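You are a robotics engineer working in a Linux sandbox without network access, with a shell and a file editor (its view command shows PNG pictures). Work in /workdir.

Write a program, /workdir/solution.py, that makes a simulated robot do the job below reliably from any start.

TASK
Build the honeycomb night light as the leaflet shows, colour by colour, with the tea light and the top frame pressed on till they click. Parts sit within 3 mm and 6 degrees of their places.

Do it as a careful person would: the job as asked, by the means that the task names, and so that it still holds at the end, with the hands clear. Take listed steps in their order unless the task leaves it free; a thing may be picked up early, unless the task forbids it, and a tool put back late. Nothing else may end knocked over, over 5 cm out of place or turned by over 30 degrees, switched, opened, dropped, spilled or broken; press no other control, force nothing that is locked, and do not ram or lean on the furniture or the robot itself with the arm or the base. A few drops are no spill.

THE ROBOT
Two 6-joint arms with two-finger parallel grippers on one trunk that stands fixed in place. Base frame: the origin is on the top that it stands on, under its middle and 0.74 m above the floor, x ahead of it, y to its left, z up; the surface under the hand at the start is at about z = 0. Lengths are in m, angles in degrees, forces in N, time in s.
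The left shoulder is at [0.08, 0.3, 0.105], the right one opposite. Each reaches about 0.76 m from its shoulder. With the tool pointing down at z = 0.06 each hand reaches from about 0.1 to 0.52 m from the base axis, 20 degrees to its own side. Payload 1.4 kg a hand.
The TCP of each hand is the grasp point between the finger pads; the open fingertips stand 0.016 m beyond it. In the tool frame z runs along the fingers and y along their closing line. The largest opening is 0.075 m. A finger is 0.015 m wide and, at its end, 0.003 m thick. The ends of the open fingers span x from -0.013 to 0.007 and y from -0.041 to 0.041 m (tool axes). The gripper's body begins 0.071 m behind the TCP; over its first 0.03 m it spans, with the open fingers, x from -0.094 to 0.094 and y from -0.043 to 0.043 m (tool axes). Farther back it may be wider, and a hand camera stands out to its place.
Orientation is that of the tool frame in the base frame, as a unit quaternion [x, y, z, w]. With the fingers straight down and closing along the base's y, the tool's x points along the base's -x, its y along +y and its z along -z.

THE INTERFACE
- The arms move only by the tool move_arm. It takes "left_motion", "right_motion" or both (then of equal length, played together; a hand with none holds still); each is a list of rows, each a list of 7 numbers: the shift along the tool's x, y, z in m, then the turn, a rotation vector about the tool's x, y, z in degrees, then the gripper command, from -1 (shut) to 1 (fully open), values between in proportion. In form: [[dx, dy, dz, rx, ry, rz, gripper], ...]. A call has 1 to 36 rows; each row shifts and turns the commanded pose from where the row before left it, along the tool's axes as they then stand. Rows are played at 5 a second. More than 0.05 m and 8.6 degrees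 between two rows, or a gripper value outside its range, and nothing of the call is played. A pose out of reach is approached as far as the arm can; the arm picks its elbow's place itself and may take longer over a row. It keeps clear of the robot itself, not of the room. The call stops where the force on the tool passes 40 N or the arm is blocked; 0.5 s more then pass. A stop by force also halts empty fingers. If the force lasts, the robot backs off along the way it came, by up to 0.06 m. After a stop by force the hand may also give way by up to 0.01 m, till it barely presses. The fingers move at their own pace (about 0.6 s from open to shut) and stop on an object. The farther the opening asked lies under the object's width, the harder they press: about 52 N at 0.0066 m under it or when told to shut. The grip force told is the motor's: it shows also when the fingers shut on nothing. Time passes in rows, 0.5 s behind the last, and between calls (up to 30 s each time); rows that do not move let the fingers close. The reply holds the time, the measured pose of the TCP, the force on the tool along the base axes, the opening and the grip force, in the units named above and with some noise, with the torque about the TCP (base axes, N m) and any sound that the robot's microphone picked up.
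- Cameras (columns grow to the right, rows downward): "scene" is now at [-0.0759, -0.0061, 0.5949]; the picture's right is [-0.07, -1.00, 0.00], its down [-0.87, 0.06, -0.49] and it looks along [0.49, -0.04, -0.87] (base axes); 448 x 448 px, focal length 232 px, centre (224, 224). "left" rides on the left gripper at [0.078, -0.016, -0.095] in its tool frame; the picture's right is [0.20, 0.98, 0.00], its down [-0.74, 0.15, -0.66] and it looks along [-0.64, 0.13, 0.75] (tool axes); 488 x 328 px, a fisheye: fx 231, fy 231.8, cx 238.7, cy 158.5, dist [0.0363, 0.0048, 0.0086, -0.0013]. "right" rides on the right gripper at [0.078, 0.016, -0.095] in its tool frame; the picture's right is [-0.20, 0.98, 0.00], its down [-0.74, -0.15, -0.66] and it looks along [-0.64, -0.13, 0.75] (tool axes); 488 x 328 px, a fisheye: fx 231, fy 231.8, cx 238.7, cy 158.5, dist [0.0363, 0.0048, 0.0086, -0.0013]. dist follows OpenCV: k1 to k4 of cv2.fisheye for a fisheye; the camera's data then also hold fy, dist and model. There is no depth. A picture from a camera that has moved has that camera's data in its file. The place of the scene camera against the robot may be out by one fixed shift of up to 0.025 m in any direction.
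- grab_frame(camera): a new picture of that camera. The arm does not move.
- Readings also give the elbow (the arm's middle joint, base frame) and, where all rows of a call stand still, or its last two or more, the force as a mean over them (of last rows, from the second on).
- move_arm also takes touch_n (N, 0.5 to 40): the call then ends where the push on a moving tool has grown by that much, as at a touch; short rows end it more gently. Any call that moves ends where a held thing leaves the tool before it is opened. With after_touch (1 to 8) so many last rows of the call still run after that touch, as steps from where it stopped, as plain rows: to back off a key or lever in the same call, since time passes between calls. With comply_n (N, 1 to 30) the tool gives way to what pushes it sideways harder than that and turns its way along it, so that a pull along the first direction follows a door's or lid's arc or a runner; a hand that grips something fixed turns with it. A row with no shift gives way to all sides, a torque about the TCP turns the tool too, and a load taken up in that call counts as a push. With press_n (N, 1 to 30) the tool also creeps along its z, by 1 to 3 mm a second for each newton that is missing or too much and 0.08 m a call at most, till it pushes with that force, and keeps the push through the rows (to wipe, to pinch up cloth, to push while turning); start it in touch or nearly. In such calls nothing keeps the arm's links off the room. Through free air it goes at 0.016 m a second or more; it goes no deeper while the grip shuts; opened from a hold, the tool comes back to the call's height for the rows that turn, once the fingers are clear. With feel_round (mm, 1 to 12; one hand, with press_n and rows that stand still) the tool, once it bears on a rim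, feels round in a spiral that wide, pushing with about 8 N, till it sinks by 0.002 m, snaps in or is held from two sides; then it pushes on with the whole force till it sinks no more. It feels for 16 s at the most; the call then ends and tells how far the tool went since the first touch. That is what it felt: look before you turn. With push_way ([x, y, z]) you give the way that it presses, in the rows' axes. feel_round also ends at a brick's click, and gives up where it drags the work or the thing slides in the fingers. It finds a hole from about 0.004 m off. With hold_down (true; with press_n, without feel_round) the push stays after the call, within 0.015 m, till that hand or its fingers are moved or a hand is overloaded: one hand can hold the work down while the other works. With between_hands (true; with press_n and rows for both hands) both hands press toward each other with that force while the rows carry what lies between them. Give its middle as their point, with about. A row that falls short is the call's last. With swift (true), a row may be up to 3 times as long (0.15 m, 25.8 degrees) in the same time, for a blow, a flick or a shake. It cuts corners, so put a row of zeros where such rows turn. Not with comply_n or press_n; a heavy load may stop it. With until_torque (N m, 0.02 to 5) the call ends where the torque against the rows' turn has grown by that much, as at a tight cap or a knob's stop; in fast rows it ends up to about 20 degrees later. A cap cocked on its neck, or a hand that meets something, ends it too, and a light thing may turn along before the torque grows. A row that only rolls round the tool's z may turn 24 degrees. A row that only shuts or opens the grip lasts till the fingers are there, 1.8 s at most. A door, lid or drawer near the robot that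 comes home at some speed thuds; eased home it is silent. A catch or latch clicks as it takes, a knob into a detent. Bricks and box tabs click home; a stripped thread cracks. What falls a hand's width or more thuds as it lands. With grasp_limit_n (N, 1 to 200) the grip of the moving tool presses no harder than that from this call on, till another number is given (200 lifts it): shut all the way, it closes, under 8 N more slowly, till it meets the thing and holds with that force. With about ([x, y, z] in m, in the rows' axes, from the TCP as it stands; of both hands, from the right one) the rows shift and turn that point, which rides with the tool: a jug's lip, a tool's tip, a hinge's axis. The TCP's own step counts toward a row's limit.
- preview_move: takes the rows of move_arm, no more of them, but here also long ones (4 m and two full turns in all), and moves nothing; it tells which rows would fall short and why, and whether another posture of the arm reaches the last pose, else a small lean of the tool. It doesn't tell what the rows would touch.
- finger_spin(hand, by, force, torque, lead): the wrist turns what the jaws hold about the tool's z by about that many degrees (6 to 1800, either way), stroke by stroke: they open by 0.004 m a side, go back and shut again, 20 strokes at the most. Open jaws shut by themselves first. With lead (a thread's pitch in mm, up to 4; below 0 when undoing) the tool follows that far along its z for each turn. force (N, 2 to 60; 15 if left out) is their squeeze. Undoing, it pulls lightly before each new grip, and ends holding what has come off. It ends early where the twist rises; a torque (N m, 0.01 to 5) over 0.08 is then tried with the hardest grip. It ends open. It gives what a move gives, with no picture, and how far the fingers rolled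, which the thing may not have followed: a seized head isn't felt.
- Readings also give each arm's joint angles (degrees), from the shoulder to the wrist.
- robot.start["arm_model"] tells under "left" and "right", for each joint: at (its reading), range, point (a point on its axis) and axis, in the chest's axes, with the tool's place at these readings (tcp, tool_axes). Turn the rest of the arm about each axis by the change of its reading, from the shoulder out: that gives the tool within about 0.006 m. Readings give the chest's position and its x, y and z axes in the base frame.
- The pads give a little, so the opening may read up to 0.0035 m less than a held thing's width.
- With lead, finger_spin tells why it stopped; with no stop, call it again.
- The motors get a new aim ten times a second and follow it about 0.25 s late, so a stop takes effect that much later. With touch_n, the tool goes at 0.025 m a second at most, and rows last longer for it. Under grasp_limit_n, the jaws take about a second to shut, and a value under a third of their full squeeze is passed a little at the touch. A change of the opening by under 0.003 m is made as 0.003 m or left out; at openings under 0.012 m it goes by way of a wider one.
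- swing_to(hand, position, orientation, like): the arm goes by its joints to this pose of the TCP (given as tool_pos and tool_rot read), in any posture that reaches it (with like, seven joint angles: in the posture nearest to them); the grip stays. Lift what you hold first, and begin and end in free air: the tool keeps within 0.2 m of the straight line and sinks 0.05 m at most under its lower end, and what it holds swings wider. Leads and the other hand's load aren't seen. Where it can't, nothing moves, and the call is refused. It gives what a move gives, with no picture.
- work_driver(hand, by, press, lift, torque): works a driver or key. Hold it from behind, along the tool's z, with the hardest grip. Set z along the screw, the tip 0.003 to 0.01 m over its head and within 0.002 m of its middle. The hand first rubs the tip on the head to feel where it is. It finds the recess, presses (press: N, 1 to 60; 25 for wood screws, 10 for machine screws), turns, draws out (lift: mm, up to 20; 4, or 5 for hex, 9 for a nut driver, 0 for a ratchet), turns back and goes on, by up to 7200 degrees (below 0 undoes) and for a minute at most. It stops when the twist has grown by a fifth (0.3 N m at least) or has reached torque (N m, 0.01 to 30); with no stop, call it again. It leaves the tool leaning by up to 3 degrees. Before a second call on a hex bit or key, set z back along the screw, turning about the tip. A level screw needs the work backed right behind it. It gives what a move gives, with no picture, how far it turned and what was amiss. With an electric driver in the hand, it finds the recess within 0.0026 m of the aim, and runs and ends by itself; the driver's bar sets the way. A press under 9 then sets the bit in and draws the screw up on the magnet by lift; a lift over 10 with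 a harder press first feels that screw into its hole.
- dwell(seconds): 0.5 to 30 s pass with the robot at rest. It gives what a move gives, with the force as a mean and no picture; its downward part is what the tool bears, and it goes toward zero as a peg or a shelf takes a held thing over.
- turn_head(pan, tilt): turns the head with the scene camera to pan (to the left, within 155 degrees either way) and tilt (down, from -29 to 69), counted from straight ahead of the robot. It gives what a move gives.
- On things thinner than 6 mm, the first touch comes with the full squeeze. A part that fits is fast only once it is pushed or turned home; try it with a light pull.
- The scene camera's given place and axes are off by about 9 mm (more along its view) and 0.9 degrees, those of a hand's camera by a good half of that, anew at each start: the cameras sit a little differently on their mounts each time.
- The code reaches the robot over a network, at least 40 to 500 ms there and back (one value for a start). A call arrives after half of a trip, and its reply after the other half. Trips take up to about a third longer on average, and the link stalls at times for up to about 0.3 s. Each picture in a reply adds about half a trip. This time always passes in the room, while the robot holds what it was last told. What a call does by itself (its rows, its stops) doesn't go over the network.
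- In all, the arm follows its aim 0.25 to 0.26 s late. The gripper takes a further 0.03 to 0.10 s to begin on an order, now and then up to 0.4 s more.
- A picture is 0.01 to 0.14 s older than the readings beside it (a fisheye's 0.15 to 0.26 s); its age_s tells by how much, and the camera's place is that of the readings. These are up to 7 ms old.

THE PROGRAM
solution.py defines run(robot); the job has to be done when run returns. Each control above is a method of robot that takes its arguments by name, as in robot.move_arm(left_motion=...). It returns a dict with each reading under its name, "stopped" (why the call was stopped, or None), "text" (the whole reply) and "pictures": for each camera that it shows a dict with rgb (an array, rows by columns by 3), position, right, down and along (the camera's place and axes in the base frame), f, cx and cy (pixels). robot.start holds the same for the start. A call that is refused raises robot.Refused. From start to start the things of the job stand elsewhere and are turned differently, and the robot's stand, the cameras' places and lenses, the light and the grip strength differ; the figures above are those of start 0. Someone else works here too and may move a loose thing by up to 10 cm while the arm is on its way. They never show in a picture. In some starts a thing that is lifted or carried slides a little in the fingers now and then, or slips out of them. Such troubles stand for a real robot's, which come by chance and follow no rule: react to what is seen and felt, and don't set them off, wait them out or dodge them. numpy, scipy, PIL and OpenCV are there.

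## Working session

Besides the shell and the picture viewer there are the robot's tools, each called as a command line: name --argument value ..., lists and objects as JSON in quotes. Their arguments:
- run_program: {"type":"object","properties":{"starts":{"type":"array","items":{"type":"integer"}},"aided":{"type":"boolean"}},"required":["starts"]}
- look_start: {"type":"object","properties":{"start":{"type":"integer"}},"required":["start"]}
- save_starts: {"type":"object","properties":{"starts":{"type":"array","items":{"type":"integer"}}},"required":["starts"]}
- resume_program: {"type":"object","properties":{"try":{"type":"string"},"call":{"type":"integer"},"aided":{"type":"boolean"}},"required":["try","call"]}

Start 0 reads:
clock: 0.0
left_tool_pos: [0.3981, 0.2933, 0.1178]
left_tool_rot: [-0.003, 1.0, -0.007, -0.005]
left_force: [1.3, -1.2, -0.6]
left_wrist_torque: [0.02, 0.01, -0.01]
left_finger_gap: 0.075
left_finger_force: 0.1
left_joint angles: [0.6, 25.2, 0.0, 75.4, 79.9, 89.2, 0.9]
left_elbow: [0.1919, 0.2992, 0.3441]
right_tool_pos: [0.3957, -0.2938, 0.1253]
right_tool_rot: [0.002, 1.0, 0.005, -0.017]
right_force: [-0.3, -0.3, 0.5]
right_wrist_torque: [0.01, 0.0, 0.0]
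right_finger_gap: 0.075
right_finger_force: 0.0
right_joint angles: [0.6, 26.2, 0.0, 72.6, 83.2, 89.3, 0.8]
right_elbow: [0.1971, -0.299, 0.342]
chest position: [-0.0001, -0.0001, 0.105]
chest axes: [[1.0, 0.0, 0.0], [0.0, 1.0, 0.0], [0.0, 0.0, 1.0]]
head pan, tilt: [-4.1, 60.7]
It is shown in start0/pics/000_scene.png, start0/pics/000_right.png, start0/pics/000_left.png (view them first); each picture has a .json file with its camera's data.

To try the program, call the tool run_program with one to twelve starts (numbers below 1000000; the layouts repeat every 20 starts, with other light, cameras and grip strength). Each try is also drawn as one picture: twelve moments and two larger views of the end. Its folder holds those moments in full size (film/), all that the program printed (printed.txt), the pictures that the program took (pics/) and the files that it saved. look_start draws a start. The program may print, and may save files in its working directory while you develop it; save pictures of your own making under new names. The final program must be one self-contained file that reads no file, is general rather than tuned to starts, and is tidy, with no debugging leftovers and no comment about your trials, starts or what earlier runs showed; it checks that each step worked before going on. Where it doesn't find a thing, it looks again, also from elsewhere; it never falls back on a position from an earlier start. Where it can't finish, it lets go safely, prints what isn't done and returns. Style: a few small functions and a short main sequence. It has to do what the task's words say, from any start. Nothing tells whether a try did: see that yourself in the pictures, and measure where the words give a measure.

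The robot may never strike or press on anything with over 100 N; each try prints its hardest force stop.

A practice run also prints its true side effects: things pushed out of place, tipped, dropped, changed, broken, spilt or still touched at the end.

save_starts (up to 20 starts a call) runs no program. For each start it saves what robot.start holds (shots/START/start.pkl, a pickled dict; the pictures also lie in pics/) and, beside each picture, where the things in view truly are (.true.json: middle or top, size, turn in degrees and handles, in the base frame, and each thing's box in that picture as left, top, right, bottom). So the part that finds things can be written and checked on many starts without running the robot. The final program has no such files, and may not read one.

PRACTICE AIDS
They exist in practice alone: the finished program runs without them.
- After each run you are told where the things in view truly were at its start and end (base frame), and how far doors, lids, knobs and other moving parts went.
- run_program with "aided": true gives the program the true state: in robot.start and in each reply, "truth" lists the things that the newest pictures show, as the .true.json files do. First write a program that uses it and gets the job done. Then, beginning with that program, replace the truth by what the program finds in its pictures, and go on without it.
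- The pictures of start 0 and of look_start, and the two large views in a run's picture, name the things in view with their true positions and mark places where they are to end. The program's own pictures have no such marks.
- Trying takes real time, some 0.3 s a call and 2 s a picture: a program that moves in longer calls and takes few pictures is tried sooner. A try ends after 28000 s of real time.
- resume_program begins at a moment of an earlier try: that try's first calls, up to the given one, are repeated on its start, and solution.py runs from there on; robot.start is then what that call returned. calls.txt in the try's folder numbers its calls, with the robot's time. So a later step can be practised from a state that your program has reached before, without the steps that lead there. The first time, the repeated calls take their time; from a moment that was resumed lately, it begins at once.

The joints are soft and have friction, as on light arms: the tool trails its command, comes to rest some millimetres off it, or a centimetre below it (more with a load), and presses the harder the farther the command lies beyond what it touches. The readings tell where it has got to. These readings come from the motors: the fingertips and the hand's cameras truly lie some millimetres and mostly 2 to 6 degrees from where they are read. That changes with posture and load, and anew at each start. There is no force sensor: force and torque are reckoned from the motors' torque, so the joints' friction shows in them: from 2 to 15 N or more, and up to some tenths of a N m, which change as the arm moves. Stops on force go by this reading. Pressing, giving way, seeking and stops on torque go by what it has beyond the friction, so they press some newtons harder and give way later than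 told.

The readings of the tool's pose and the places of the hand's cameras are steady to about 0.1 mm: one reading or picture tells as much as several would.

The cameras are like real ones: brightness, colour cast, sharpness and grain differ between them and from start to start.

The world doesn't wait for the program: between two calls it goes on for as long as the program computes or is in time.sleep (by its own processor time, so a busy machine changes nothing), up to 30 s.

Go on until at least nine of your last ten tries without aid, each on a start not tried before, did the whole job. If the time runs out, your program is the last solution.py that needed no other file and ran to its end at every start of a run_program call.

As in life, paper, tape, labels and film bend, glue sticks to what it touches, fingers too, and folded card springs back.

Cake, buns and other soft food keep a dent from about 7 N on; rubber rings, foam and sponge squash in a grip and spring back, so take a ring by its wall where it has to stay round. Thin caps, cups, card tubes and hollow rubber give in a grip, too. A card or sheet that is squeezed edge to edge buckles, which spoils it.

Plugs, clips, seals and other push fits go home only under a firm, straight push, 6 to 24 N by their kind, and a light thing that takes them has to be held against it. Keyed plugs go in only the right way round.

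```bash
cd /workdir; ls -laR . | head -50; for f in start0/pics/*.json; do echo $f; cat $f; echo; done
```

```text
.:
total 16
drwxr-xr-x  4 agent agent 4096 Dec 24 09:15 .
drwxr-xr-x 22 root  root  4096 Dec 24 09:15 ..
drwxr-xr-x  2 agent agent 4096 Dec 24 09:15 pics
drwxr-xr-x  3 agent agent 4096 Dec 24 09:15 start0

./pics:
total 8
drwxr-xr-x 2 agent agent 4096 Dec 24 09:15 .
drwxr-xr-x 4 agent agent 4096 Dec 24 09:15 ..

./start0:
total 12
drwxr-xr-x 3 agent agent 4096 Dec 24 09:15 .
drwxr-xr-x 4 agent agent 4096 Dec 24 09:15 ..
drwxr-xr-x 2 agent agent 4096 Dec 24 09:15 pics

./start0/pics:
total 828
drwxr-xr-x 2 agent agent   4096 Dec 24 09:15 .
drwxr-xr-x 3 agent agent   4096 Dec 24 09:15 ..
-rw-r--r-- 1 agent agent    275 Jan  1  1970 000_left.json
-rw-r--r-- 1 agent agent 263695 Jan  1  1970 000_left.png
-rw-r--r-- 1 agent agent    275 Jan  1  1970 000_right.json
-rw-r--r-- 1 agent agent 247061 Jan  1  1970 000_right.png
-rw-r--r-- 1 agent agent    201 Jan  1  1970 000_scene.json
-rw-r--r-- 1 agent agent 309144 Jan  1  1970 000_scene.png
start0/pics/000_left.json
{"position": [0.3207, 0.2783, 0.2147], "right": [-0.2076, 0.9781, -0.0106], "down": [0.7437, 0.1649, 0.6479], "along": [0.6354, 0.1266, -0.7617], "f": 231.0, "cx": 238.7, "cy": 158.5, "fy": 231.8, "dist": [0.0363, 0.0048, 0.0086, -0.0013], "model": "fisheye", "age_s": 0.158}
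start0/pics/000_right.json
{"position": [0.3215, -0.2788, 0.2225], "right": [0.2065, 0.9784, 0.0049], "down": [0.759, -0.1634, 0.6302], "along": [0.6174, -0.1265, -0.7764], "f": 231.0, "cx": 238.7, "cy": 158.5, "fy": 231.8, "dist": [0.0363, 0.0048, 0.0086, -0.0013], "model": "fisheye", "age_s": 0.206}
start0/pics/000_scene.json
{"position": [-0.0759, -0.0061, 0.5949], "right": [-0.0721, -0.9974, 0.0], "down": [-0.8697, 0.0629, -0.4896], "along": [0.4884, -0.0353, -0.8719], "f": 232.3, "cx": 224.0, "cy": 224.0, "age_s": 0.025}
```

View /workdir/start0/pics/000_scene.png

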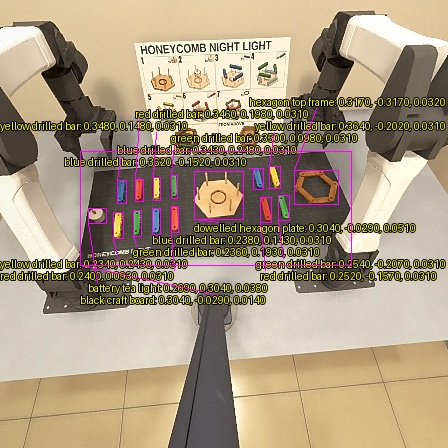

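View /workdir/start0/pics/000_right.png

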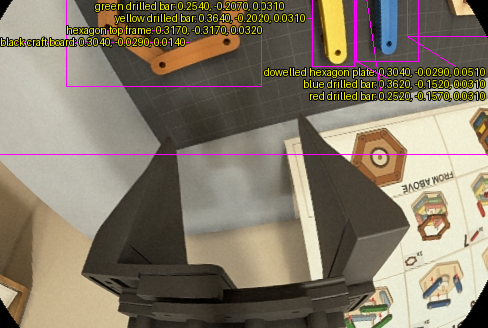

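View /workdir/start0/pics/000_left.png

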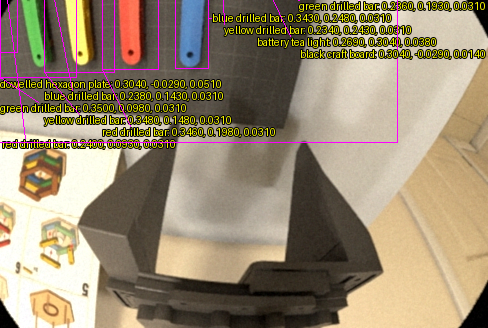

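save_starts --starts '[0,1,2,3,4,5,6,7,8,9,10,11,12,13,14,15,16,17,18,19]'

```text
shots/0: start.pkl, pics/000_scene.true.json, pics/000_right.true.json, pics/000_left.true.json
shots/1: start.pkl, pics/000_scene.true.json, pics/000_right.true.json, pics/000_left.true.json
shots/2: start.pkl, pics/000_scene.true.json, pics/000_right.true.json, pics/000_left.true.json
shots/3: start.pkl, pics/000_scene.true.json, pics/000_right.true.json, pics/000_left.true.json
shots/4: start.pkl, pics/000_scene.true.json, pics/000_right.true.json, pics/000_left.true.json
shots/5: start.pkl, pics/000_scene.true.json, pics/000_right.true.json, pics/000_left.true.json
shots/6: start.pkl, pics/000_scene.true.json, pics/000_right.true.json, pics/000_left.true.json
shots/7: start.pkl, pics/000_scene.true.json, pics/000_right.true.json, pics/000_left.true.json
shots/8: start.pkl, pics/000_scene.true.json, pics/000_right.true.json, pics/000_left.true.json
shots/9: start.pkl, pics/000_scene.true.json, pics/000_right.true.json, pics/000_left.true.json
shots/10: start.pkl, pics/000_scene.true.json, pics/000_right.true.json, pics/000_left.true.json
shots/11: start.pkl, pics/000_scene.true.json, pics/000_right.true.json, pics/000_left.true.json
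shots/12: start.pkl, pics/000_scene.true.json, pics/000_right.true.json, pics/000_left.true.json
shots/13: start.pkl, pics/000_scene.true.json, pics/000_right.true.json, pics/000_left.true.json
shots/14: start.pkl, pics/000_scene.true.json, pics/000_right.true.json, pics/000_left.true.json
shots/15: start.pkl, pics/000_scene.true.json, pics/000_right.true.json, pics/000_left.true.json
shots/16: start.pkl, pics/000_scene.true.json, pics/000_right.true.json, pics/000_left.true.json
shots/17: start.pkl, pics/000_scene.true.json, pics/000_right.true.json, pics/000_left.true.json
shots/18: start.pkl, pics/000_scene.true.json, pics/000_right.true.json, pics/000_left.true.json
shots/19: start.pkl, pics/000_scene.true.json, pics/000_right.true.json, pics/000_left.true.json
```

```bash
cd /workdir; nproc; free -g; python3 -c "import cv2, numpy, scipy, sys; print(cv2.__version__, numpy.__version__, scipy.__version__, sys.version)"; pip list 2>/dev/null | head -50
```

```text
2
               total        used        free      shared  buff/cache   available
Mem:               3           0           3           0           0           3
Swap:              0           0           0
4.12.0 2.3.5 1.16.1 3.13.15 (main, Aug  5 2026, 12:25:43) [GCC 15.3.0]
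```

```bash
cd /workdir; ls shots/0 shots/0/pics; cat shots/0/pics/000_scene.true.json; echo; python3 -c "
import pickle
s=pickle.load(open('shots/0/start.pkl','rb'))
for k,v in s.items():
    if k!='pictures': print(k, ':', v)
for k,v in s['pictures'].items():
    print(k,{a:b for a,b in v.items() if a!='rgb'}, v['rgb'].shape)
"
```

```text
shots/0:
pics
start.pkl

shots/0/pics:
000_left.json
000_left.png
000_left.true.json
000_right.json
000_right.png
000_right.true.json
000_scene.json
000_scene.png
000_scene.true.json
{"time_s": 0.0, "things": [{"name": "dowelled hexagon plate", "centre": [0.304, -0.029, 0.051], "size": [0.144, 0.125, 0.063], "yaw": -87.0, "tilt": 0, "foot_top_z": [0.019, 0.082], "box": [194, 171, 243, 219]}, {"name": "blue drilled bar", "centre": [0.238, 0.143, 0.031], "size": [0.075, 0.016, 0.01], "yaw": 3.0, "tilt": 0, "foot_top_z": [0.026, 0.036], "box": [152, 208, 160, 234]}, {"name": "blue drilled bar", "centre": [0.362, -0.152, 0.031], "size": [0.075, 0.016, 0.01], "yaw": 3.0, "tilt": 0, "foot_top_z": [0.026, 0.036], "box": [253, 168, 263, 189]}, {"name": "blue drilled bar", "centre": [0.343, 0.248, 0.031], "size": [0.075, 0.016, 0.01], "yaw": 3.0, "tilt": 0, "foot_top_z": [0.026, 0.036], "box": [117, 180, 126, 203]}, {"name": "green drilled bar", "centre": [0.35, 0.098, 0.031], "size": [0.075, 0.016, 0.01], "yaw": 3.0, "tilt": 0, "foot_top_z": [0.026, 0.036], "box": [171, 175, 177, 198]}, {"name": "green drilled bar", "centre": [0.236, 0.193, 0.031], "size": [0.075, 0.016, 0.01], "yaw": 3.0, "tilt": 0, "foot_top_z": [0.026, 0.036], "box": [133, 210, 141, 236]}, {"name": "green drilled bar", "centre": [0.254, -0.207, 0.031], "size": [0.075, 0.016, 0.01], "yaw": 3.0, "tilt": 0, "foot_top_z": [0.026, 0.036], "box": [278, 195, 289, 220]}, {"name":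 "yellow drilled bar", "centre": [0.234, 0.243, 0.031], "size": [0.075, 0.016, 0.01], "yaw": 3.0, "tilt": 0, "foot_top_z": [0.026, 0.036], "box": [113, 212, 123, 238]}, {"name": "yellow drilled bar", "centre": [0.364, -0.202, 0.031], "size": [0.075, 0.016, 0.01], "yaw": 3.0, "tilt": 0, "foot_top_z": [0.026, 0.036], "box": [269, 166, 280, 188]}, {"name": "yellow drilled bar", "centre": [0.348, 0.148, 0.031], "size": [0.075, 0.016, 0.01], "yaw": 3.0, "tilt": 0, "foot_top_z": [0.026, 0.036], "box": [153, 177, 160, 200]}, {"name": "red drilled bar", "centre": [0.252, -0.157, 0.031], "size": [0.075, 0.016, 0.01], "yaw": 3.0, "tilt": 0, "foot_top_z": [0.026, 0.036], "box": [260, 197, 271, 222]}, {"name": "red drilled bar", "centre": [0.346, 0.198, 0.031], "size": [0.075, 0.016, 0.01], "yaw": 3.0, "tilt": 0, "foot_top_z": [0.026, 0.036], "box": [135, 179, 143, 201]}, {"name": "red drilled bar", "centre": [0.24, 0.093, 0.031], "size": [0.075, 0.016, 0.01], "yaw": 3.0, "tilt": 0, "foot_top_z": [0.026, 0.036], "box": [171, 206, 178, 232]}, {"name": "battery tea light", "centre": [0.269, 0.304, 0.038], "size": [0.037, 0.037, 0.038], "yaw": -87.0, "tilt": 0, "foot_top_z": [0.019, 0.057], "box": [88, 208, 106, 223]}, {"name": "hexagon top frame", "centre": [0.317, -0.317, 0.032], "size": [0.127, 0.114, 0.01], "yaw": -87.0, "tilt": 0, "foot_top_z": [0.027, 0.037], "box": [294, 170, 338, 204]}, {"name": "black craft board", "centre": [0.304, -0.029, 0.014], "size": [0.74, 0.3, 0.027], "yaw": -87.0, "tilt": 0, "foot_top_z": [0.0, 0.027], "box": [80, 151, 351, 265]}]}
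stopped : None
text : clock: 0.0
left_tool_pos: [0.3981, 0.2933, 0.1178]
left_tool_rot: [-0.003, 1.0, -0.007, -0.005]
left_force: [1.3, -1.2, -0.6]
left_wrist_torque: [0.02, 0.01, -0.01]
left_finger_gap: 0.075
left_finger_force: 0.1
left_joint angles: [0.6, 25.2, 0.0, 75.4, 79.9, 89.2, 0.9]
left_elbow: [0.1919, 0.2992, 0.3441]
right_tool_pos: [0.3957, -0.2938, 0.1253]
right_tool_rot: [0.002, 1.0, 0.005, -0.017]
right_force: [-0.3, -0.3, 0.5]
right_wrist_torque: [0.01, 0.0, 0.0]
right_finger_gap: 0.075
right_finger_force: 0.0
right_joint angles: [0.6, 26.2, 0.0, 72.6, 83.2, 89.3, 0.8]
right_elbow: [0.1971, -0.299, 0.342]
chest position: [-0.0001, -0.0001, 0.105]
chest axes: [[1.0, 0.0, 0.0], [0.0, 1.0, 0.0], [0.0, 0.0, 1.0]]
head pan, tilt: [-4.1, 60.7]
clock : 0.0
left_tool_pos : [0.3981, 0.2933, 0.1178]
left_tool_rot : [-0.003, 1.0, -0.007, -0.005]
left_force : [1.3, -1.2, -0.6]
left_wrist_torque : [0.02, 0.01, -0.01]
left_finger_gap : 0.075
left_finger_force : 0.1
left_joint angles : [0.6, 25.2, 0.0, 75.4, 79.9, 89.2, 0.9]
left_elbow : [0.1919, 0.2992, 0.3441]
right_tool_pos : [0.3957, -0.2938, 0.1253]
right_tool_rot : [0.002, 1.0, 0.005, -0.017]
right_force : [-0.3, -0.3, 0.5]
right_wrist_torque : [0.01, 0.0, 0.0]
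right_finger_gap : 0.075
right_finger_force : 0.0
right_joint angles : [0.6, 26.2, 0.0, 72.6, 83.2, 89.3, 0.8]
right_elbow : [0.1971, -0.299, 0.342]
chest position : [-0.0001, -0.0001, 0.105]
chest axes : [[1.0, 0.0, 0.0], [0.0, 1.0, 0.0], [0.0, 0.0, 1.0]]
head pan, tilt : [-4.1, 60.7]
arm_model : {'left': {'at': [0.63, 25.21, 0.0, 75.45, 79.88, 89.22, 0.91], 'range': [[-148.0, 173.0], [-88.0, 118.0], [0.0, 0.0], [2.0, 175.0], [-88.0, 88.0], [2.0, 178.0], [-118.0, 118.0]], 'point': [[0.06, 0.3, -0.0409], [0.08, 0.2998, 0.0], [0.08, 0.2998, 0.0], [0.1925, 0.2985, 0.2389], [0.4443, 0.2957, 0.2525], [0.4831, 0.2953, 0.1782], [0.4433, 0.2953, 0.1432]], 'axis': [[0.0, 0.0, -1.0], [0.0111, 0.9999, 0.0], [0.0, 0.0, 0.0], [0.0111, 0.9999, 0.0], [0.0111, 0.9999, 0.0], [0.9999, -0.0111, -0.0094], [0.0096, 0.0135, 0.9999]], 'slides': [False, False, False, False, False, False, False], 'tcp': [0.398, 0.2933, 0.0127], 'tool_axes': [[-0.9999, -0.0048, 0.0097], [-0.0049, 0.9999, -0.0134], [-0.0096, -0.0135, -0.9999]]}, 'right': {'at': [0.6, 26.2, 0.0, 72.55, 83.15, 89.34, 0.81], 'range': [[-148.0, 173.0], [-88.0, 118.0], [0.0, 0.0], [2.0, 175.0], [-88.0, 88.0], [2.0, 178.0], [-118.0, 118.0]], 'point': [[0.06, -0.3, -0.0409], [0.08, -0.2998, 0.0], [0.08, -0.2998, 0.0], [0.1966, -0.2985, 0.2369], [0.4478, -0.2959, 0.2589], [0.4848, -0.2955, 0.1836], [0.4442, -0.2956, 0.1497]], 'axis': [[0.0, 0.0, 1.0], [-0.0105, 0.9999, 0.0], [0.0, 0.0, 0.0], [-0.0105, 0.9999, 0.0], [-0.0105, 0.9999, 0.0], [-0.9994, -0.0105, 0.0333], [-0.0334, 0.0112, -0.9994]], 'slides': [False, False, False, False, False, False, False], 'tcp': [0.3958, -0.2939, 0.0202], 'tool_axes': [[-0.9994, 0.0037, 0.0334], [0.004, 0.9999, 0.0111], [-0.0334, 0.0112, -0.9994]]}}
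scene {'position': array([-0.0759, -0.0061,  0.5949]), 'right': array([-0.0721, -0.9974,  0.    ]), 'down': array([-0.8697,  0.0629, -0.4896]), 'along': array([ 0.4884, -0.0353, -0.8719]), 'f': 232.3, 'cx': 224.0, 'cy': 224.0, 'age_s': 0.025} (448, 448, 3)
right {'position': array([ 0.3215, -0.2788,  0.2225]), 'right': array([0.2065, 0.9784, 0.0049]), 'down': array([ 0.759 , -0.1634,  0.6302]), 'along': array([ 0.6174, -0.1265, -0.7764]), 'f': 231.0, 'cx': 238.7, 'cy': 158.5, 'fy': 231.8, 'dist': array([ 0.0363,  0.0048,  0.0086, -0.0013]), 'model': 'fisheye', 'age_s': 0.206} (328, 488, 3)
left {'position': array([0.3207, 0.2783, 0.2147]), 'right': array([-0.2076,  0.9781, -0.0106]), 'down': array([0.7437, 0.1649, 0.6479]), 'along': array([ 0.6354,  0.1266, -0.7617]), 'f': 231.0, 'cx': 238.7, 'cy': 158.5, 'fy': 231.8, 'dist': array([ 0.0363,  0.0048,  0.0086, -0.0013]), 'model': 'fisheye', 'age_s': 0.158} (328, 488, 3)
```

```bash
cd /workdir; mkdir -p v; python3 -c "
import cv2, numpy as np
im=cv2.imread('shots/0/pics/000_scene.png')
cv2.imwrite('v/a.png',cv2.resize(im[20:290,60:380],None,fx=4,fy=4,interpolation=cv2.INTER_CUBIC))
ims=[cv2.imread(f'shots/{i}/pics/000_scene.png')[0:320,24:424] for i in range(20)]
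cv2.imwrite('v/b.png',np.vstack([np.hstack(ims[i*4:i*4+4]) for i in range(5)]))
"
```

```text
(no output)
```

View /workdir/v/a.png

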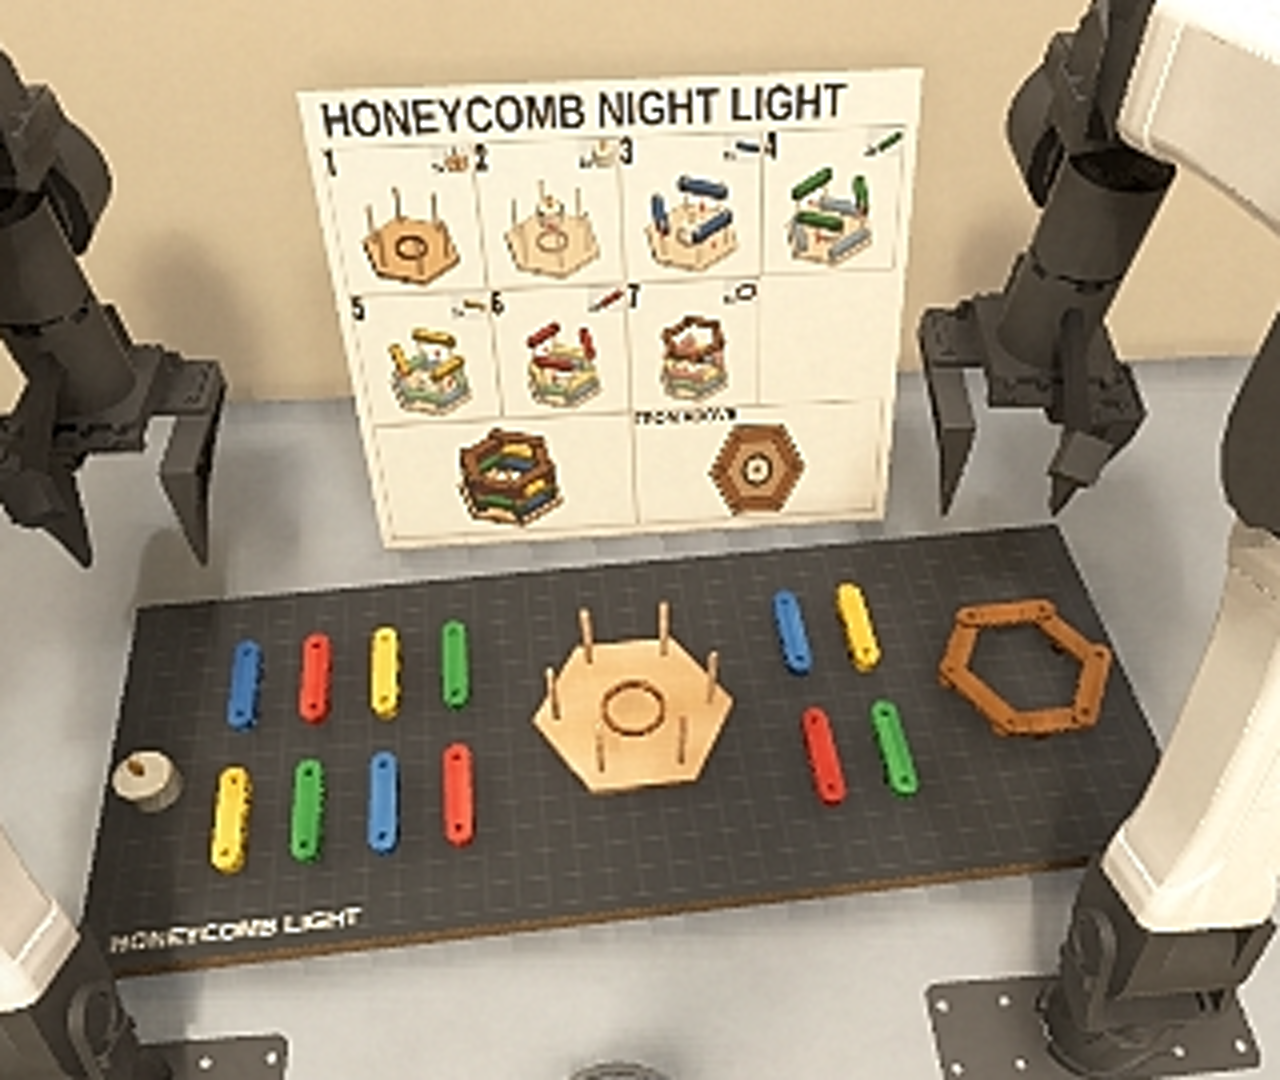

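View /workdir/v/b.png

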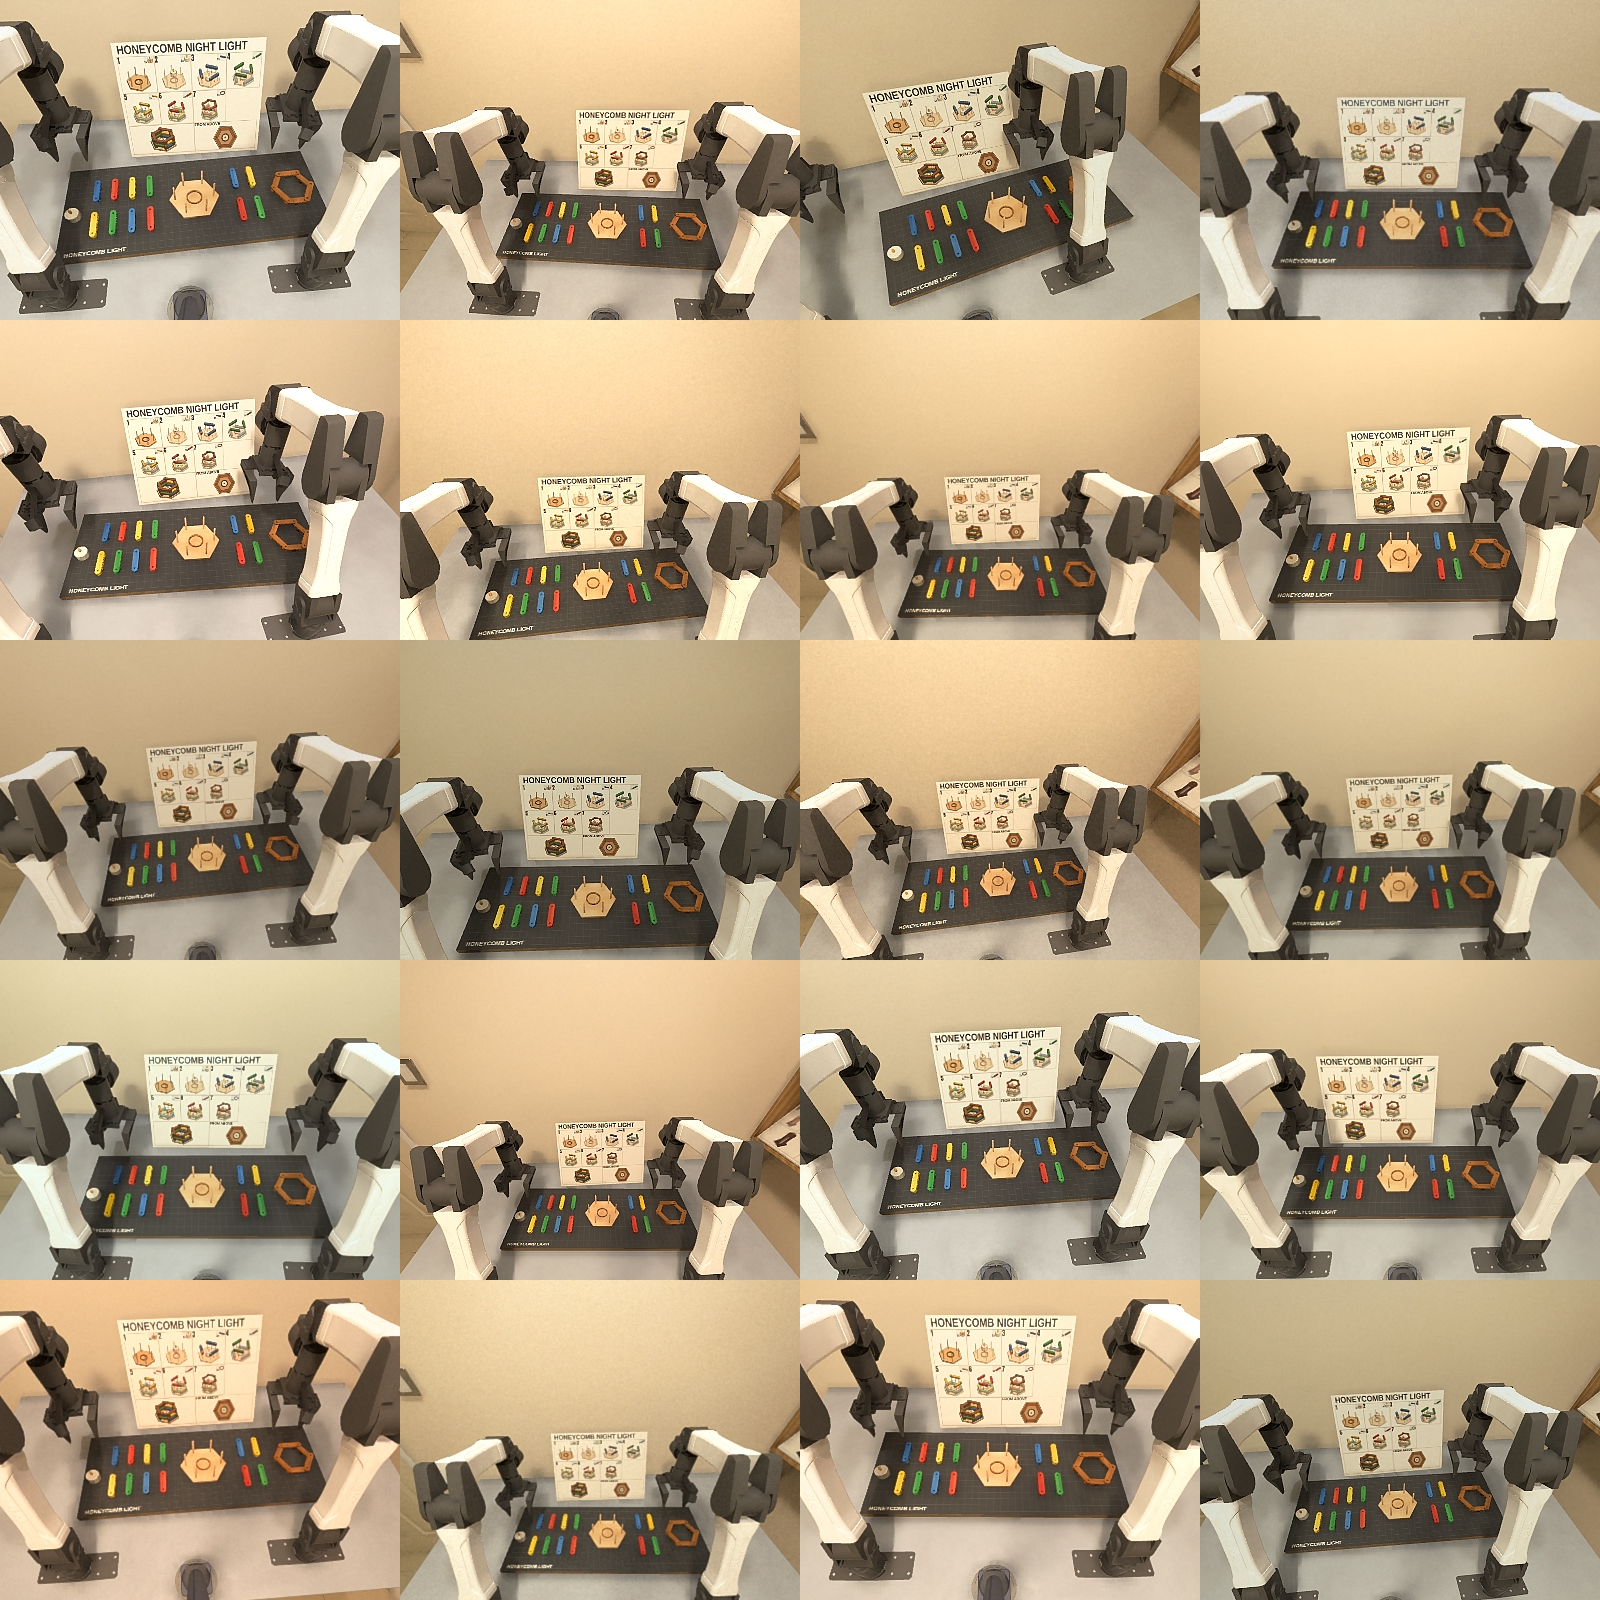

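```bash
cd /workdir; python3 -c "
import json, numpy as np, pickle
for i in range(20):
    t=json.load(open(f'shots/{i}/pics/000_scene.true.json'))['things']
    b=[x for x in t if 'board' in x['name']][0]
    c=np.array(b['centre'][:2]); a=np.radians(b['yaw']+90)
    R=np.array([[np.cos(a),np.sin(a)],[-np.sin(a),np.cos(a)]])
    s=pickle.load(open(f'shots/{i}/start.pkl','rb'))
    print(i,b['centre'],b['yaw'],b['foot_top_z'], s['pictures']['scene']['position'], s['pictures']['scene']['f'], s['head pan, tilt'], s['left_tool_pos'], s['right_tool_pos'], s['pictures']['left']['f'],s['pictures']['left']['rgb'].shape)
    print('   ',' '.join(x['name'][:3]+str(tuple(int(round(v*1000)) for v in R@(np.array(x['centre'][:2])-c)))+'%d'%(x['yaw']-b['yaw']) for x in t))
"
```

```text
0 [0.304, -0.029, 0.014] -87.0 [0.0, 0.027] [-0.0759 -0.0061  0.5949] 232.3 [-4.1, 60.7] [0.3981, 0.2933, 0.1178] [0.3957, -0.2938, 0.1253] 231.0 (328, 488, 3)
    dow(0, 0)0 blu(-57, 175)90 blu(51, -126)90 blu(53, 275)90 gre(53, 124)90 gre(-56, 225)90 gre(-59, -175)90 yel(-56, 275)90 yel(51, -176)90 yel(53, 174)90 red(-59, -125)90 red(54, 224)90 red(-58, 125)90 bat(-18, 334)0 hex(-2, -288)0 bla(0, 0)0
1 [0.343, 0.005, 0.014] -91.0 [0.0, 0.027] [-0.0647  0.0035  0.6054] 191.7 [2.1, 54.0] [0.3978, 0.2935, 0.1133] [0.3989, -0.2937, 0.1214] 231.0 (328, 488, 3)
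    dow(0, 0)0 blu(-58, 174)90 blu(52, -125)90 blu(51, 275)90 gre(52, 125)90 gre(-58, 224)90 gre(-58, -175)90 yel(-59, 274)90 yel(52, -175)90 yel(52, 175)90 red(-58, -125)90 red(52, 225)90 red(-58, 124)90 bat(-21, 335)0 hex(1, -288)0 bla(0, 0)0
2 [0.296, -0.177, 0.014] -89.0 [0.0, 0.027] [-0.0765 -0.0297  0.5986] 220.3 [-19.6, 58.2] [0.3978, 0.2934, 0.1102] [0.3988, -0.2956, 0.1207] 231.0 (328, 488, 3)
    dow(0, 0)0 blu(-59, 175)90 blu(52, -124)90 blu(51, 275)90 gre(51, 125)90 gre(-59, 225)90 gre(-58, -175)90 yel(-59, 275)90 yel(52, -174)90 yel(51, 175)90 red(-58, -125)90 red(51, 225)90 red(-59, 125)90 bat(-22, 335)0 hex(1, -288)0 bla(0, 0)0
3 [0.368, -0.013, 0.014] -91.0 [0.0, 0.027] [-0.0634 -0.0013  0.6067] 220.3 [-0.8, 53.2] [0.3986, 0.2935, 0.1129] [0.3987, -0.2944, 0.1215] 231.0 (328, 488, 3)
    dow(0, 0)0 blu(-57, 176)90 blu(51, -125)90 blu(53, 275)90 gre(53, 125)90 gre(-57, 226)90 gre(-59, -174)90 yel(-57, 276)90 yel(51, -175)90 yel(53, 175)90 red(-59, -124)90 red(53, 225)90 red(-57, 126)90 bat(-19, 336)0 hex(-1, -288)0 bla(0, 0)0
4 [0.344, -0.074, 0.014] -95.0 [0.0, 0.027] [-0.0651 -0.0165  0.6065] 230.0 [-9.8, 53.3] [0.3955, 0.2929, 0.1123] [0.3986, -0.2931, 0.1213] 231.0 (328, 488, 3)
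    dow(0, 0)0 blu(-57, 175)90 blu(52, -126)90 blu(53, 275)90 gre(53, 124)90 gre(-57, 225)90 gre(-58, -175)90 yel(-56, 275)90 yel(51, -175)90 yel(53, 174)90 red(-58, -126)90 red(54, 225)90 red(-57, 124)90 bat(-18, 335)0 hex(-1, -288)0 bla(0, 0)0
5 [0.359, -0.033, 0.014] -88.0 [0.0, 0.027] [-0.0508 -0.009   0.6238] 194.6 [-4.7, 43.7] [0.3974, 0.2938, 0.1143] [0.3983, -0.2947, 0.1222] 231.0 (328, 488, 3)
    dow(0, 0)0 blu(-58, 175)90 blu(53, -125)90 blu(53, 274)90 gre(52, 124)90 gre(-57, 225)90 gre(-57, -175)90 yel(-57, 274)90 yel(53, -175)90 yel(52, 174)90 red(-57, -125)90 red(53, 224)90 red(-58, 125)90 bat(-19, 335)0 hex(0, -288)0 bla(0, 0)0
6 [0.341, -0.04, 0.014] -92.0 [0.0, 0.027] [-0.0526 -0.0074  0.6207] 176.4 [-4.0, 45.3] [0.3979, 0.2928, 0.1133] [0.3989, -0.2931, 0.1217] 231.0 (328, 488, 3)
    dow(0, 0)0 blu(-57, 175)90 blu(50, -125)90 blu(53, 274)90 gre(53, 124)90 gre(-57, 225)90 gre(-60, -175)90 yel(-57, 275)90 yel(50, -175)90 yel(53, 174)90 red(-59, -125)90 red(53, 224)90 red(-57, 125)90 bat(-18, 335)0 hex(-2, -288)0 bla(0, 0)0
7 [0.348, -0.029, 0.014] -93.0 [0.0, 0.027] [-0.0606 -0.006   0.6102] 217.6 [-3.4, 51.1] [0.3979, 0.2937, 0.1032] [0.3987, -0.2942, 0.1225] 231.0 (328, 488, 3)
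    dow(0, 0)0 blu(-56, 176)90 blu(52, -124)90 blu(54, 275)90 gre(53, 125)90 gre(-56, 225)90 gre(-59, -174)90 yel(-55, 275)90 yel(51, -175)90 yel(53, 175)90 red(-59, -124)90 red(53, 225)90 red(-57, 126)90 bat(-18, 336)0 hex(-2, -287)0 bla(0, 0)0
8 [0.355, -0.044, 0.014] -88.0 [0.0, 0.027] [-0.0676 -0.0068  0.6025] 188.9 [-4.2, 55.7] [0.3972, 0.2931, 0.1179] [0.3976, -0.2939, 0.1244] 231.0 (328, 488, 3)
    dow(0, 0)0 blu(-58, 175)90 blu(52, -125)90 blu(52, 275)90 gre(51, 125)90 gre(-58, 225)90 gre(-58, -175)90 yel(-58, 275)90 yel(52, -175)90 yel(52, 175)90 red(-58, -125)90 red(52, 225)90 red(-59, 125)90 bat(-20, 335)0 hex(0, -288)0 bla(0, 0)0
9 [0.339, -0.025, 0.014] -93.0 [0.0, 0.027] [-0.0546 -0.0082  0.6179] 220.6 [-4.4, 46.8] [0.3973, 0.2938, 0.1124] [0.3981, -0.2943, 0.1214] 231.0 (328, 488, 3)
    dow(0, 0)0 blu(-56, 175)90 blu(52, -125)90 blu(54, 274)90 gre(53, 125)90 gre(-57, 225)90 gre(-59, -175)90 yel(-56, 275)90 yel(51, -176)90 yel(53, 175)90 red(-59, -125)90 red(53, 225)90 red(-57, 125)90 bat(-18, 335)0 hex(-1, -288)0 bla(0, 0)0
10 [0.306, -0.065, 0.014] -91.0 [0.0, 0.027] [-0.0616 -0.0155  0.6102] 171.8 [-8.9, 51.2] [0.3976, 0.2934, 0.1136] [0.3994, -0.295, 0.1219] 231.0 (328, 488, 3)
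    dow(0, 0)0 blu(-58, 175)90 blu(52, -124)90 blu(51, 275)90 gre(52, 125)90 gre(-58, 225)90 gre(-57, -175)90 yel(-59, 275)90 yel(53, -174)90 yel(52, 175)90 red(-58, -125)90 red(52, 225)90 red(-58, 125)90 bat(-21, 336)0 hex(1, -288)0 bla(0, 0)0
11 [0.3, -0.025, 0.014] -93.0 [0.0, 0.027] [-0.0598 -0.0054  0.611 ] 177.4 [-3.1, 50.6] [0.3982, 0.2935, 0.1132] [0.3996, -0.2935, 0.1214] 231.0 (328, 488, 3)
    dow(0, 0)0 blu(-58, 175)90 blu(53, -124)90 blu(52, 275)90 gre(53, 125)90 gre(-58, 225)90 gre(-57, -175)90 yel(-58, 275)90 yel(52, -175)90 yel(52, 175)90 red(-58, -125)90 red(52, 225)90 red(-58, 125)90 bat(-21, 335)0 hex(1, -288)0 bla(0, 0)0
12 [0.301, 0.019, 0.014] -88.0 [0.0, 0.027] [-0.0672  0.0027  0.6026] 212.5 [1.6, 55.6] [0.3985, 0.2938, 0.1128] [0.3985, -0.2934, 0.1211] 231.0 (328, 488, 3)
    dow(0, 0)0 blu(-57, 176)90 blu(51, -125)90 blu(55, 275)90 gre(53, 125)90 gre(-56, 226)90 gre(-59, -174)90 yel(-55, 276)90 yel(51, -175)90 yel(53, 175)90 red(-59, -124)90 red(54, 225)90 red(-57, 126)90 bat(-17, 336)0 hex(-2, -288)0 bla(0, 0)0
13 [0.356, -0.042, 0.014] -93.0 [0.0, 0.027] [-0.0505 -0.0063  0.6238] 167.1 [-3.3, 43.7] [0.3974, 0.2935, 0.1133] [0.3978, -0.2935, 0.1218] 231.0 (328, 488, 3)
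    dow(0, 0)0 blu(-59, 175)90 blu(53, -124)90 blu(50, 276)90 gre(50, 126)90 gre(-60, 225)90 gre(-57, -175)90 yel(-60, 275)90 yel(53, -174)90 yel(51, 176)90 red(-58, -125)90 red(50, 226)90 red(-60, 125)90 bat(-23, 335)0 hex(2, -287)0 bla(0, 0)0
14 [0.36, -0.049, 0.014] -91.0 [0.0, 0.027] [-0.0724 -0.0088  0.5981] 206.2 [-5.8, 58.5] [0.3981, 0.293, 0.1119] [0.398, -0.2936, 0.1208] 231.0 (328, 488, 3)
    dow(0, 0)0 blu(-58, 175)90 blu(52, -125)90 blu(51, 275)90 gre(52, 125)90 gre(-58, 225)90 gre(-57, -175)90 yel(-59, 275)90 yel(53, -175)90 yel(52, 175)90 red(-58, -125)90 red(52, 225)90 red(-58, 125)90 bat(-21, 335)0 hex(1, -288)0 bla(0, 0)0
15 [0.34, 0.007, 0.014] -91.0 [0.0, 0.027] [-0.0697 -0.0009  0.6003] 198.8 [-0.5, 57.1] [0.3972, 0.293, 0.1201] [0.3973, -0.2932, 0.1224] 231.0 (328, 488, 3)
    dow(0, 0)0 blu(-57, 175)90 blu(52, -125)90 blu(53, 275)90 gre(53, 125)90 gre(-57, 225)90 gre(-58, -175)90 yel(-57, 275)90 yel(52, -175)90 yel(53, 175)90 red(-58, -125)90 red(53, 225)90 red(-57, 125)90 bat(-19, 336)0 hex(0, -288)0 bla(0, 0)0
16 [0.346, -0.046, 0.014] -89.0 [0.0, 0.027] [-0.0797 -0.0066  0.5917] 218.7 [-4.7, 62.9] [0.3966, 0.2941, 0.1177] [0.397, -0.2939, 0.1251] 231.0 (328, 488, 3)
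    dow(0, 0)0 blu(-57, 175)90 blu(52, -126)90 blu(54, 274)90 gre(53, 124)90 gre(-56, 225)90 gre(-59, -175)90 yel(-56, 275)90 yel(51, -176)90 yel(53, 174)90 red(-58, -125)90 red(54, 224)90 red(-57, 125)90 bat(-18, 334)0 hex(-2, -288)0 bla(0, 0)0
17 [0.344, -0.038, 0.014] -93.0 [0.0, 0.027] [-0.0533 -0.0033  0.6195] 178.6 [-1.8, 46.0] [0.397, 0.2931, 0.1055] [0.3982, -0.2936, 0.1217] 231.0 (328, 488, 3)
    dow(0, 0)0 blu(-59, 175)90 blu(54, -124)90 blu(51, 276)90 gre(51, 126)90 gre(-59, 225)90 gre(-57, -175)90 yel(-59, 275)90 yel(53, -174)90 yel(51, 176)90 red(-57, -125)90 red(50, 226)90 red(-59, 125)90 bat(-22, 335)0 hex(2, -288)0 bla(0, 0)0
18 [0.339, -0.01, 0.014] -91.0 [0.0, 0.027] [-0.0792 -0.0021  0.5919] 227.0 [-1.5, 62.7] [0.3983, 0.2938, 0.1125] [0.399, -0.2939, 0.1213] 231.0 (328, 488, 3)
    dow(0, 0)0 blu(-59, 174)90 blu(53, -125)90 blu(51, 275)90 gre(52, 125)90 gre(-59, 224)90 gre(-57, -176)90 yel(-59, 274)90 yel(53, -175)90 yel(51, 175)90 red(-57, -126)90 red(51, 225)90 red(-58, 124)90 bat(-22, 335)0 hex(1, -288)0 bla(0, 0)0
19 [0.362, -0.051, 0.014] -90.0 [0.0, 0.027] [-0.0636 -0.0092  0.607 ] 194.4 [-5.5, 53.0] [0.3975, 0.2935, 0.1059] [0.3981, -0.2936, 0.1216] 231.0 (328, 488, 3)
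    dow(0, 0)0 blu(-57, 175)90 blu(51, -125)90 blu(54, 275)90 gre(52, 125)90 gre(-57, 225)90 gre(-60, -175)90 yel(-56, 275)90 yel(50, -175)90 yel(53, 175)90 red(-59, -125)90 red(53, 225)90 red(-58, 125)90 bat(-18, 335)0 hex(-3, -288)0 bla(0, 0)0
```

look_start --start 0

```text
clock: 0.0
left_tool_pos: [0.3981, 0.2933, 0.1178]
left_tool_rot: [-0.003, 1.0, -0.007, -0.005]
left_force: [1.3, -1.2, -0.6]
left_wrist_torque: [0.02, 0.01, -0.01]
left_finger_gap: 0.075
left_finger_force: 0.1
left_joint angles: [0.6, 25.2, 0.0, 75.4, 79.9, 89.2, 0.9]
left_elbow: [0.1919, 0.2992, 0.3441]
right_tool_pos: [0.3957, -0.2938, 0.1253]
right_tool_rot: [0.002, 1.0, 0.005, -0.017]
right_force: [-0.3, -0.3, 0.5]
right_wrist_torque: [0.01, 0.0, 0.0]
right_finger_gap: 0.075
right_finger_force: 0.0
right_joint angles: [0.6, 26.2, 0.0, 72.6, 83.2, 89.3, 0.8]
right_elbow: [0.1971, -0.299, 0.342]
chest position: [-0.0001, -0.0001, 0.105]
chest axes: [[1.0, 0.0, 0.0], [0.0, 1.0, 0.0], [0.0, 0.0, 1.0]]
head pan, tilt: [-4.1, 60.7]
pictures: runs/002_start0/pics/000_scene.png, runs/002_start0/pics/000_right.png, runs/002_start0/pics/000_left.png
```

```bash
cd /workdir; cat > solution.py <<'EOF'
import numpy as np, pickle, os, sys, time
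from scipy.spatial.transform import Rotation as Rot
LOG=[]
def down(yaw):
    return Rot.from_euler('z',yaw,degrees=True).as_matrix()@np.diag([-1.,1,-1])
def pose(r,h):
    return np.array(r[h+'_tool_pos']),Rot.from_quat(r[h+'_tool_rot']).as_matrix()
def rows(p,R,p1,R1,g,step=0.03,ang=7):
    rv=Rot.from_matrix(R.T@R1).as_rotvec()
    n=int(max(1,np.ceil(np.linalg.norm(p1-p)/step),np.ceil(np.degrees(np.linalg.norm(rv))/ang)))
    out=[];Rc=R.copy()
    for i in range(n):
        out.append([*(Rc.T@(p1-p)/n),*np.degrees(rv/n),g]);Rc=Rc@Rot.from_rotvec(rv/n).as_matrix()
    return [[float(v) for v in r] for r in out]
def run(robot):
    print(os.getcwd(), os.listdir('.'), sys.version)
    r=robot.start
    print([k for k in dir(robot) if not k.startswith('_')])
    def go(h,p1,R1,g=1):
        nonlocal r
        p,R=pose(r,h)
        t=time.time()
        r=robot.move_arm(**{h+'_motion':rows(p,R,np.array(p1),R1,g)+[[0,0,0,0,0,0,g]]})
        print('target',p1,'real',time.time()-t,list(r['pictures']))
        print(r['text'])
        LOG.append(r)
    def grab(c):
        t=time.time()
        x=robot.grab_frame(camera=c);LOG.append(x)
        print('grab',time.time()-t,x['text'],list(x))
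    go('left',[0.304,0.15,0.14],down(0))
    grab('left')
    go('left',[0.304,-0.029,0.14],down(0))
    grab('left')
    go('left',[0.304,-0.029,0.115],down(-45))
    grab('left')
    go('left',[0.304,-0.029,0.2],down(0))
    go('left',[0.42,0.03,0.17],Rot.from_euler('y',-35,degrees=True).as_matrix()@down(0))
    grab('left')
    go('left',[0.42,-0.09,0.17],Rot.from_euler('y',-35,degrees=True).as_matrix()@down(0))
    grab('left')
    go('left',[0.24,0.093,0.16],down(3))
    go('left',[0.24,0.093,0.07],down(3))
    grab('left')
    go('left',[0.269,0.304,0.12],down(3))
    go('left',[0.269,0.304,0.08],down(3))
    grab('left')
    go('right',[0.317,-0.317,0.075],down(3))
    grab('right')
    pickle.dump(LOG,open('log.pkl','wb'))
EOF
```

```text
(no output)
```

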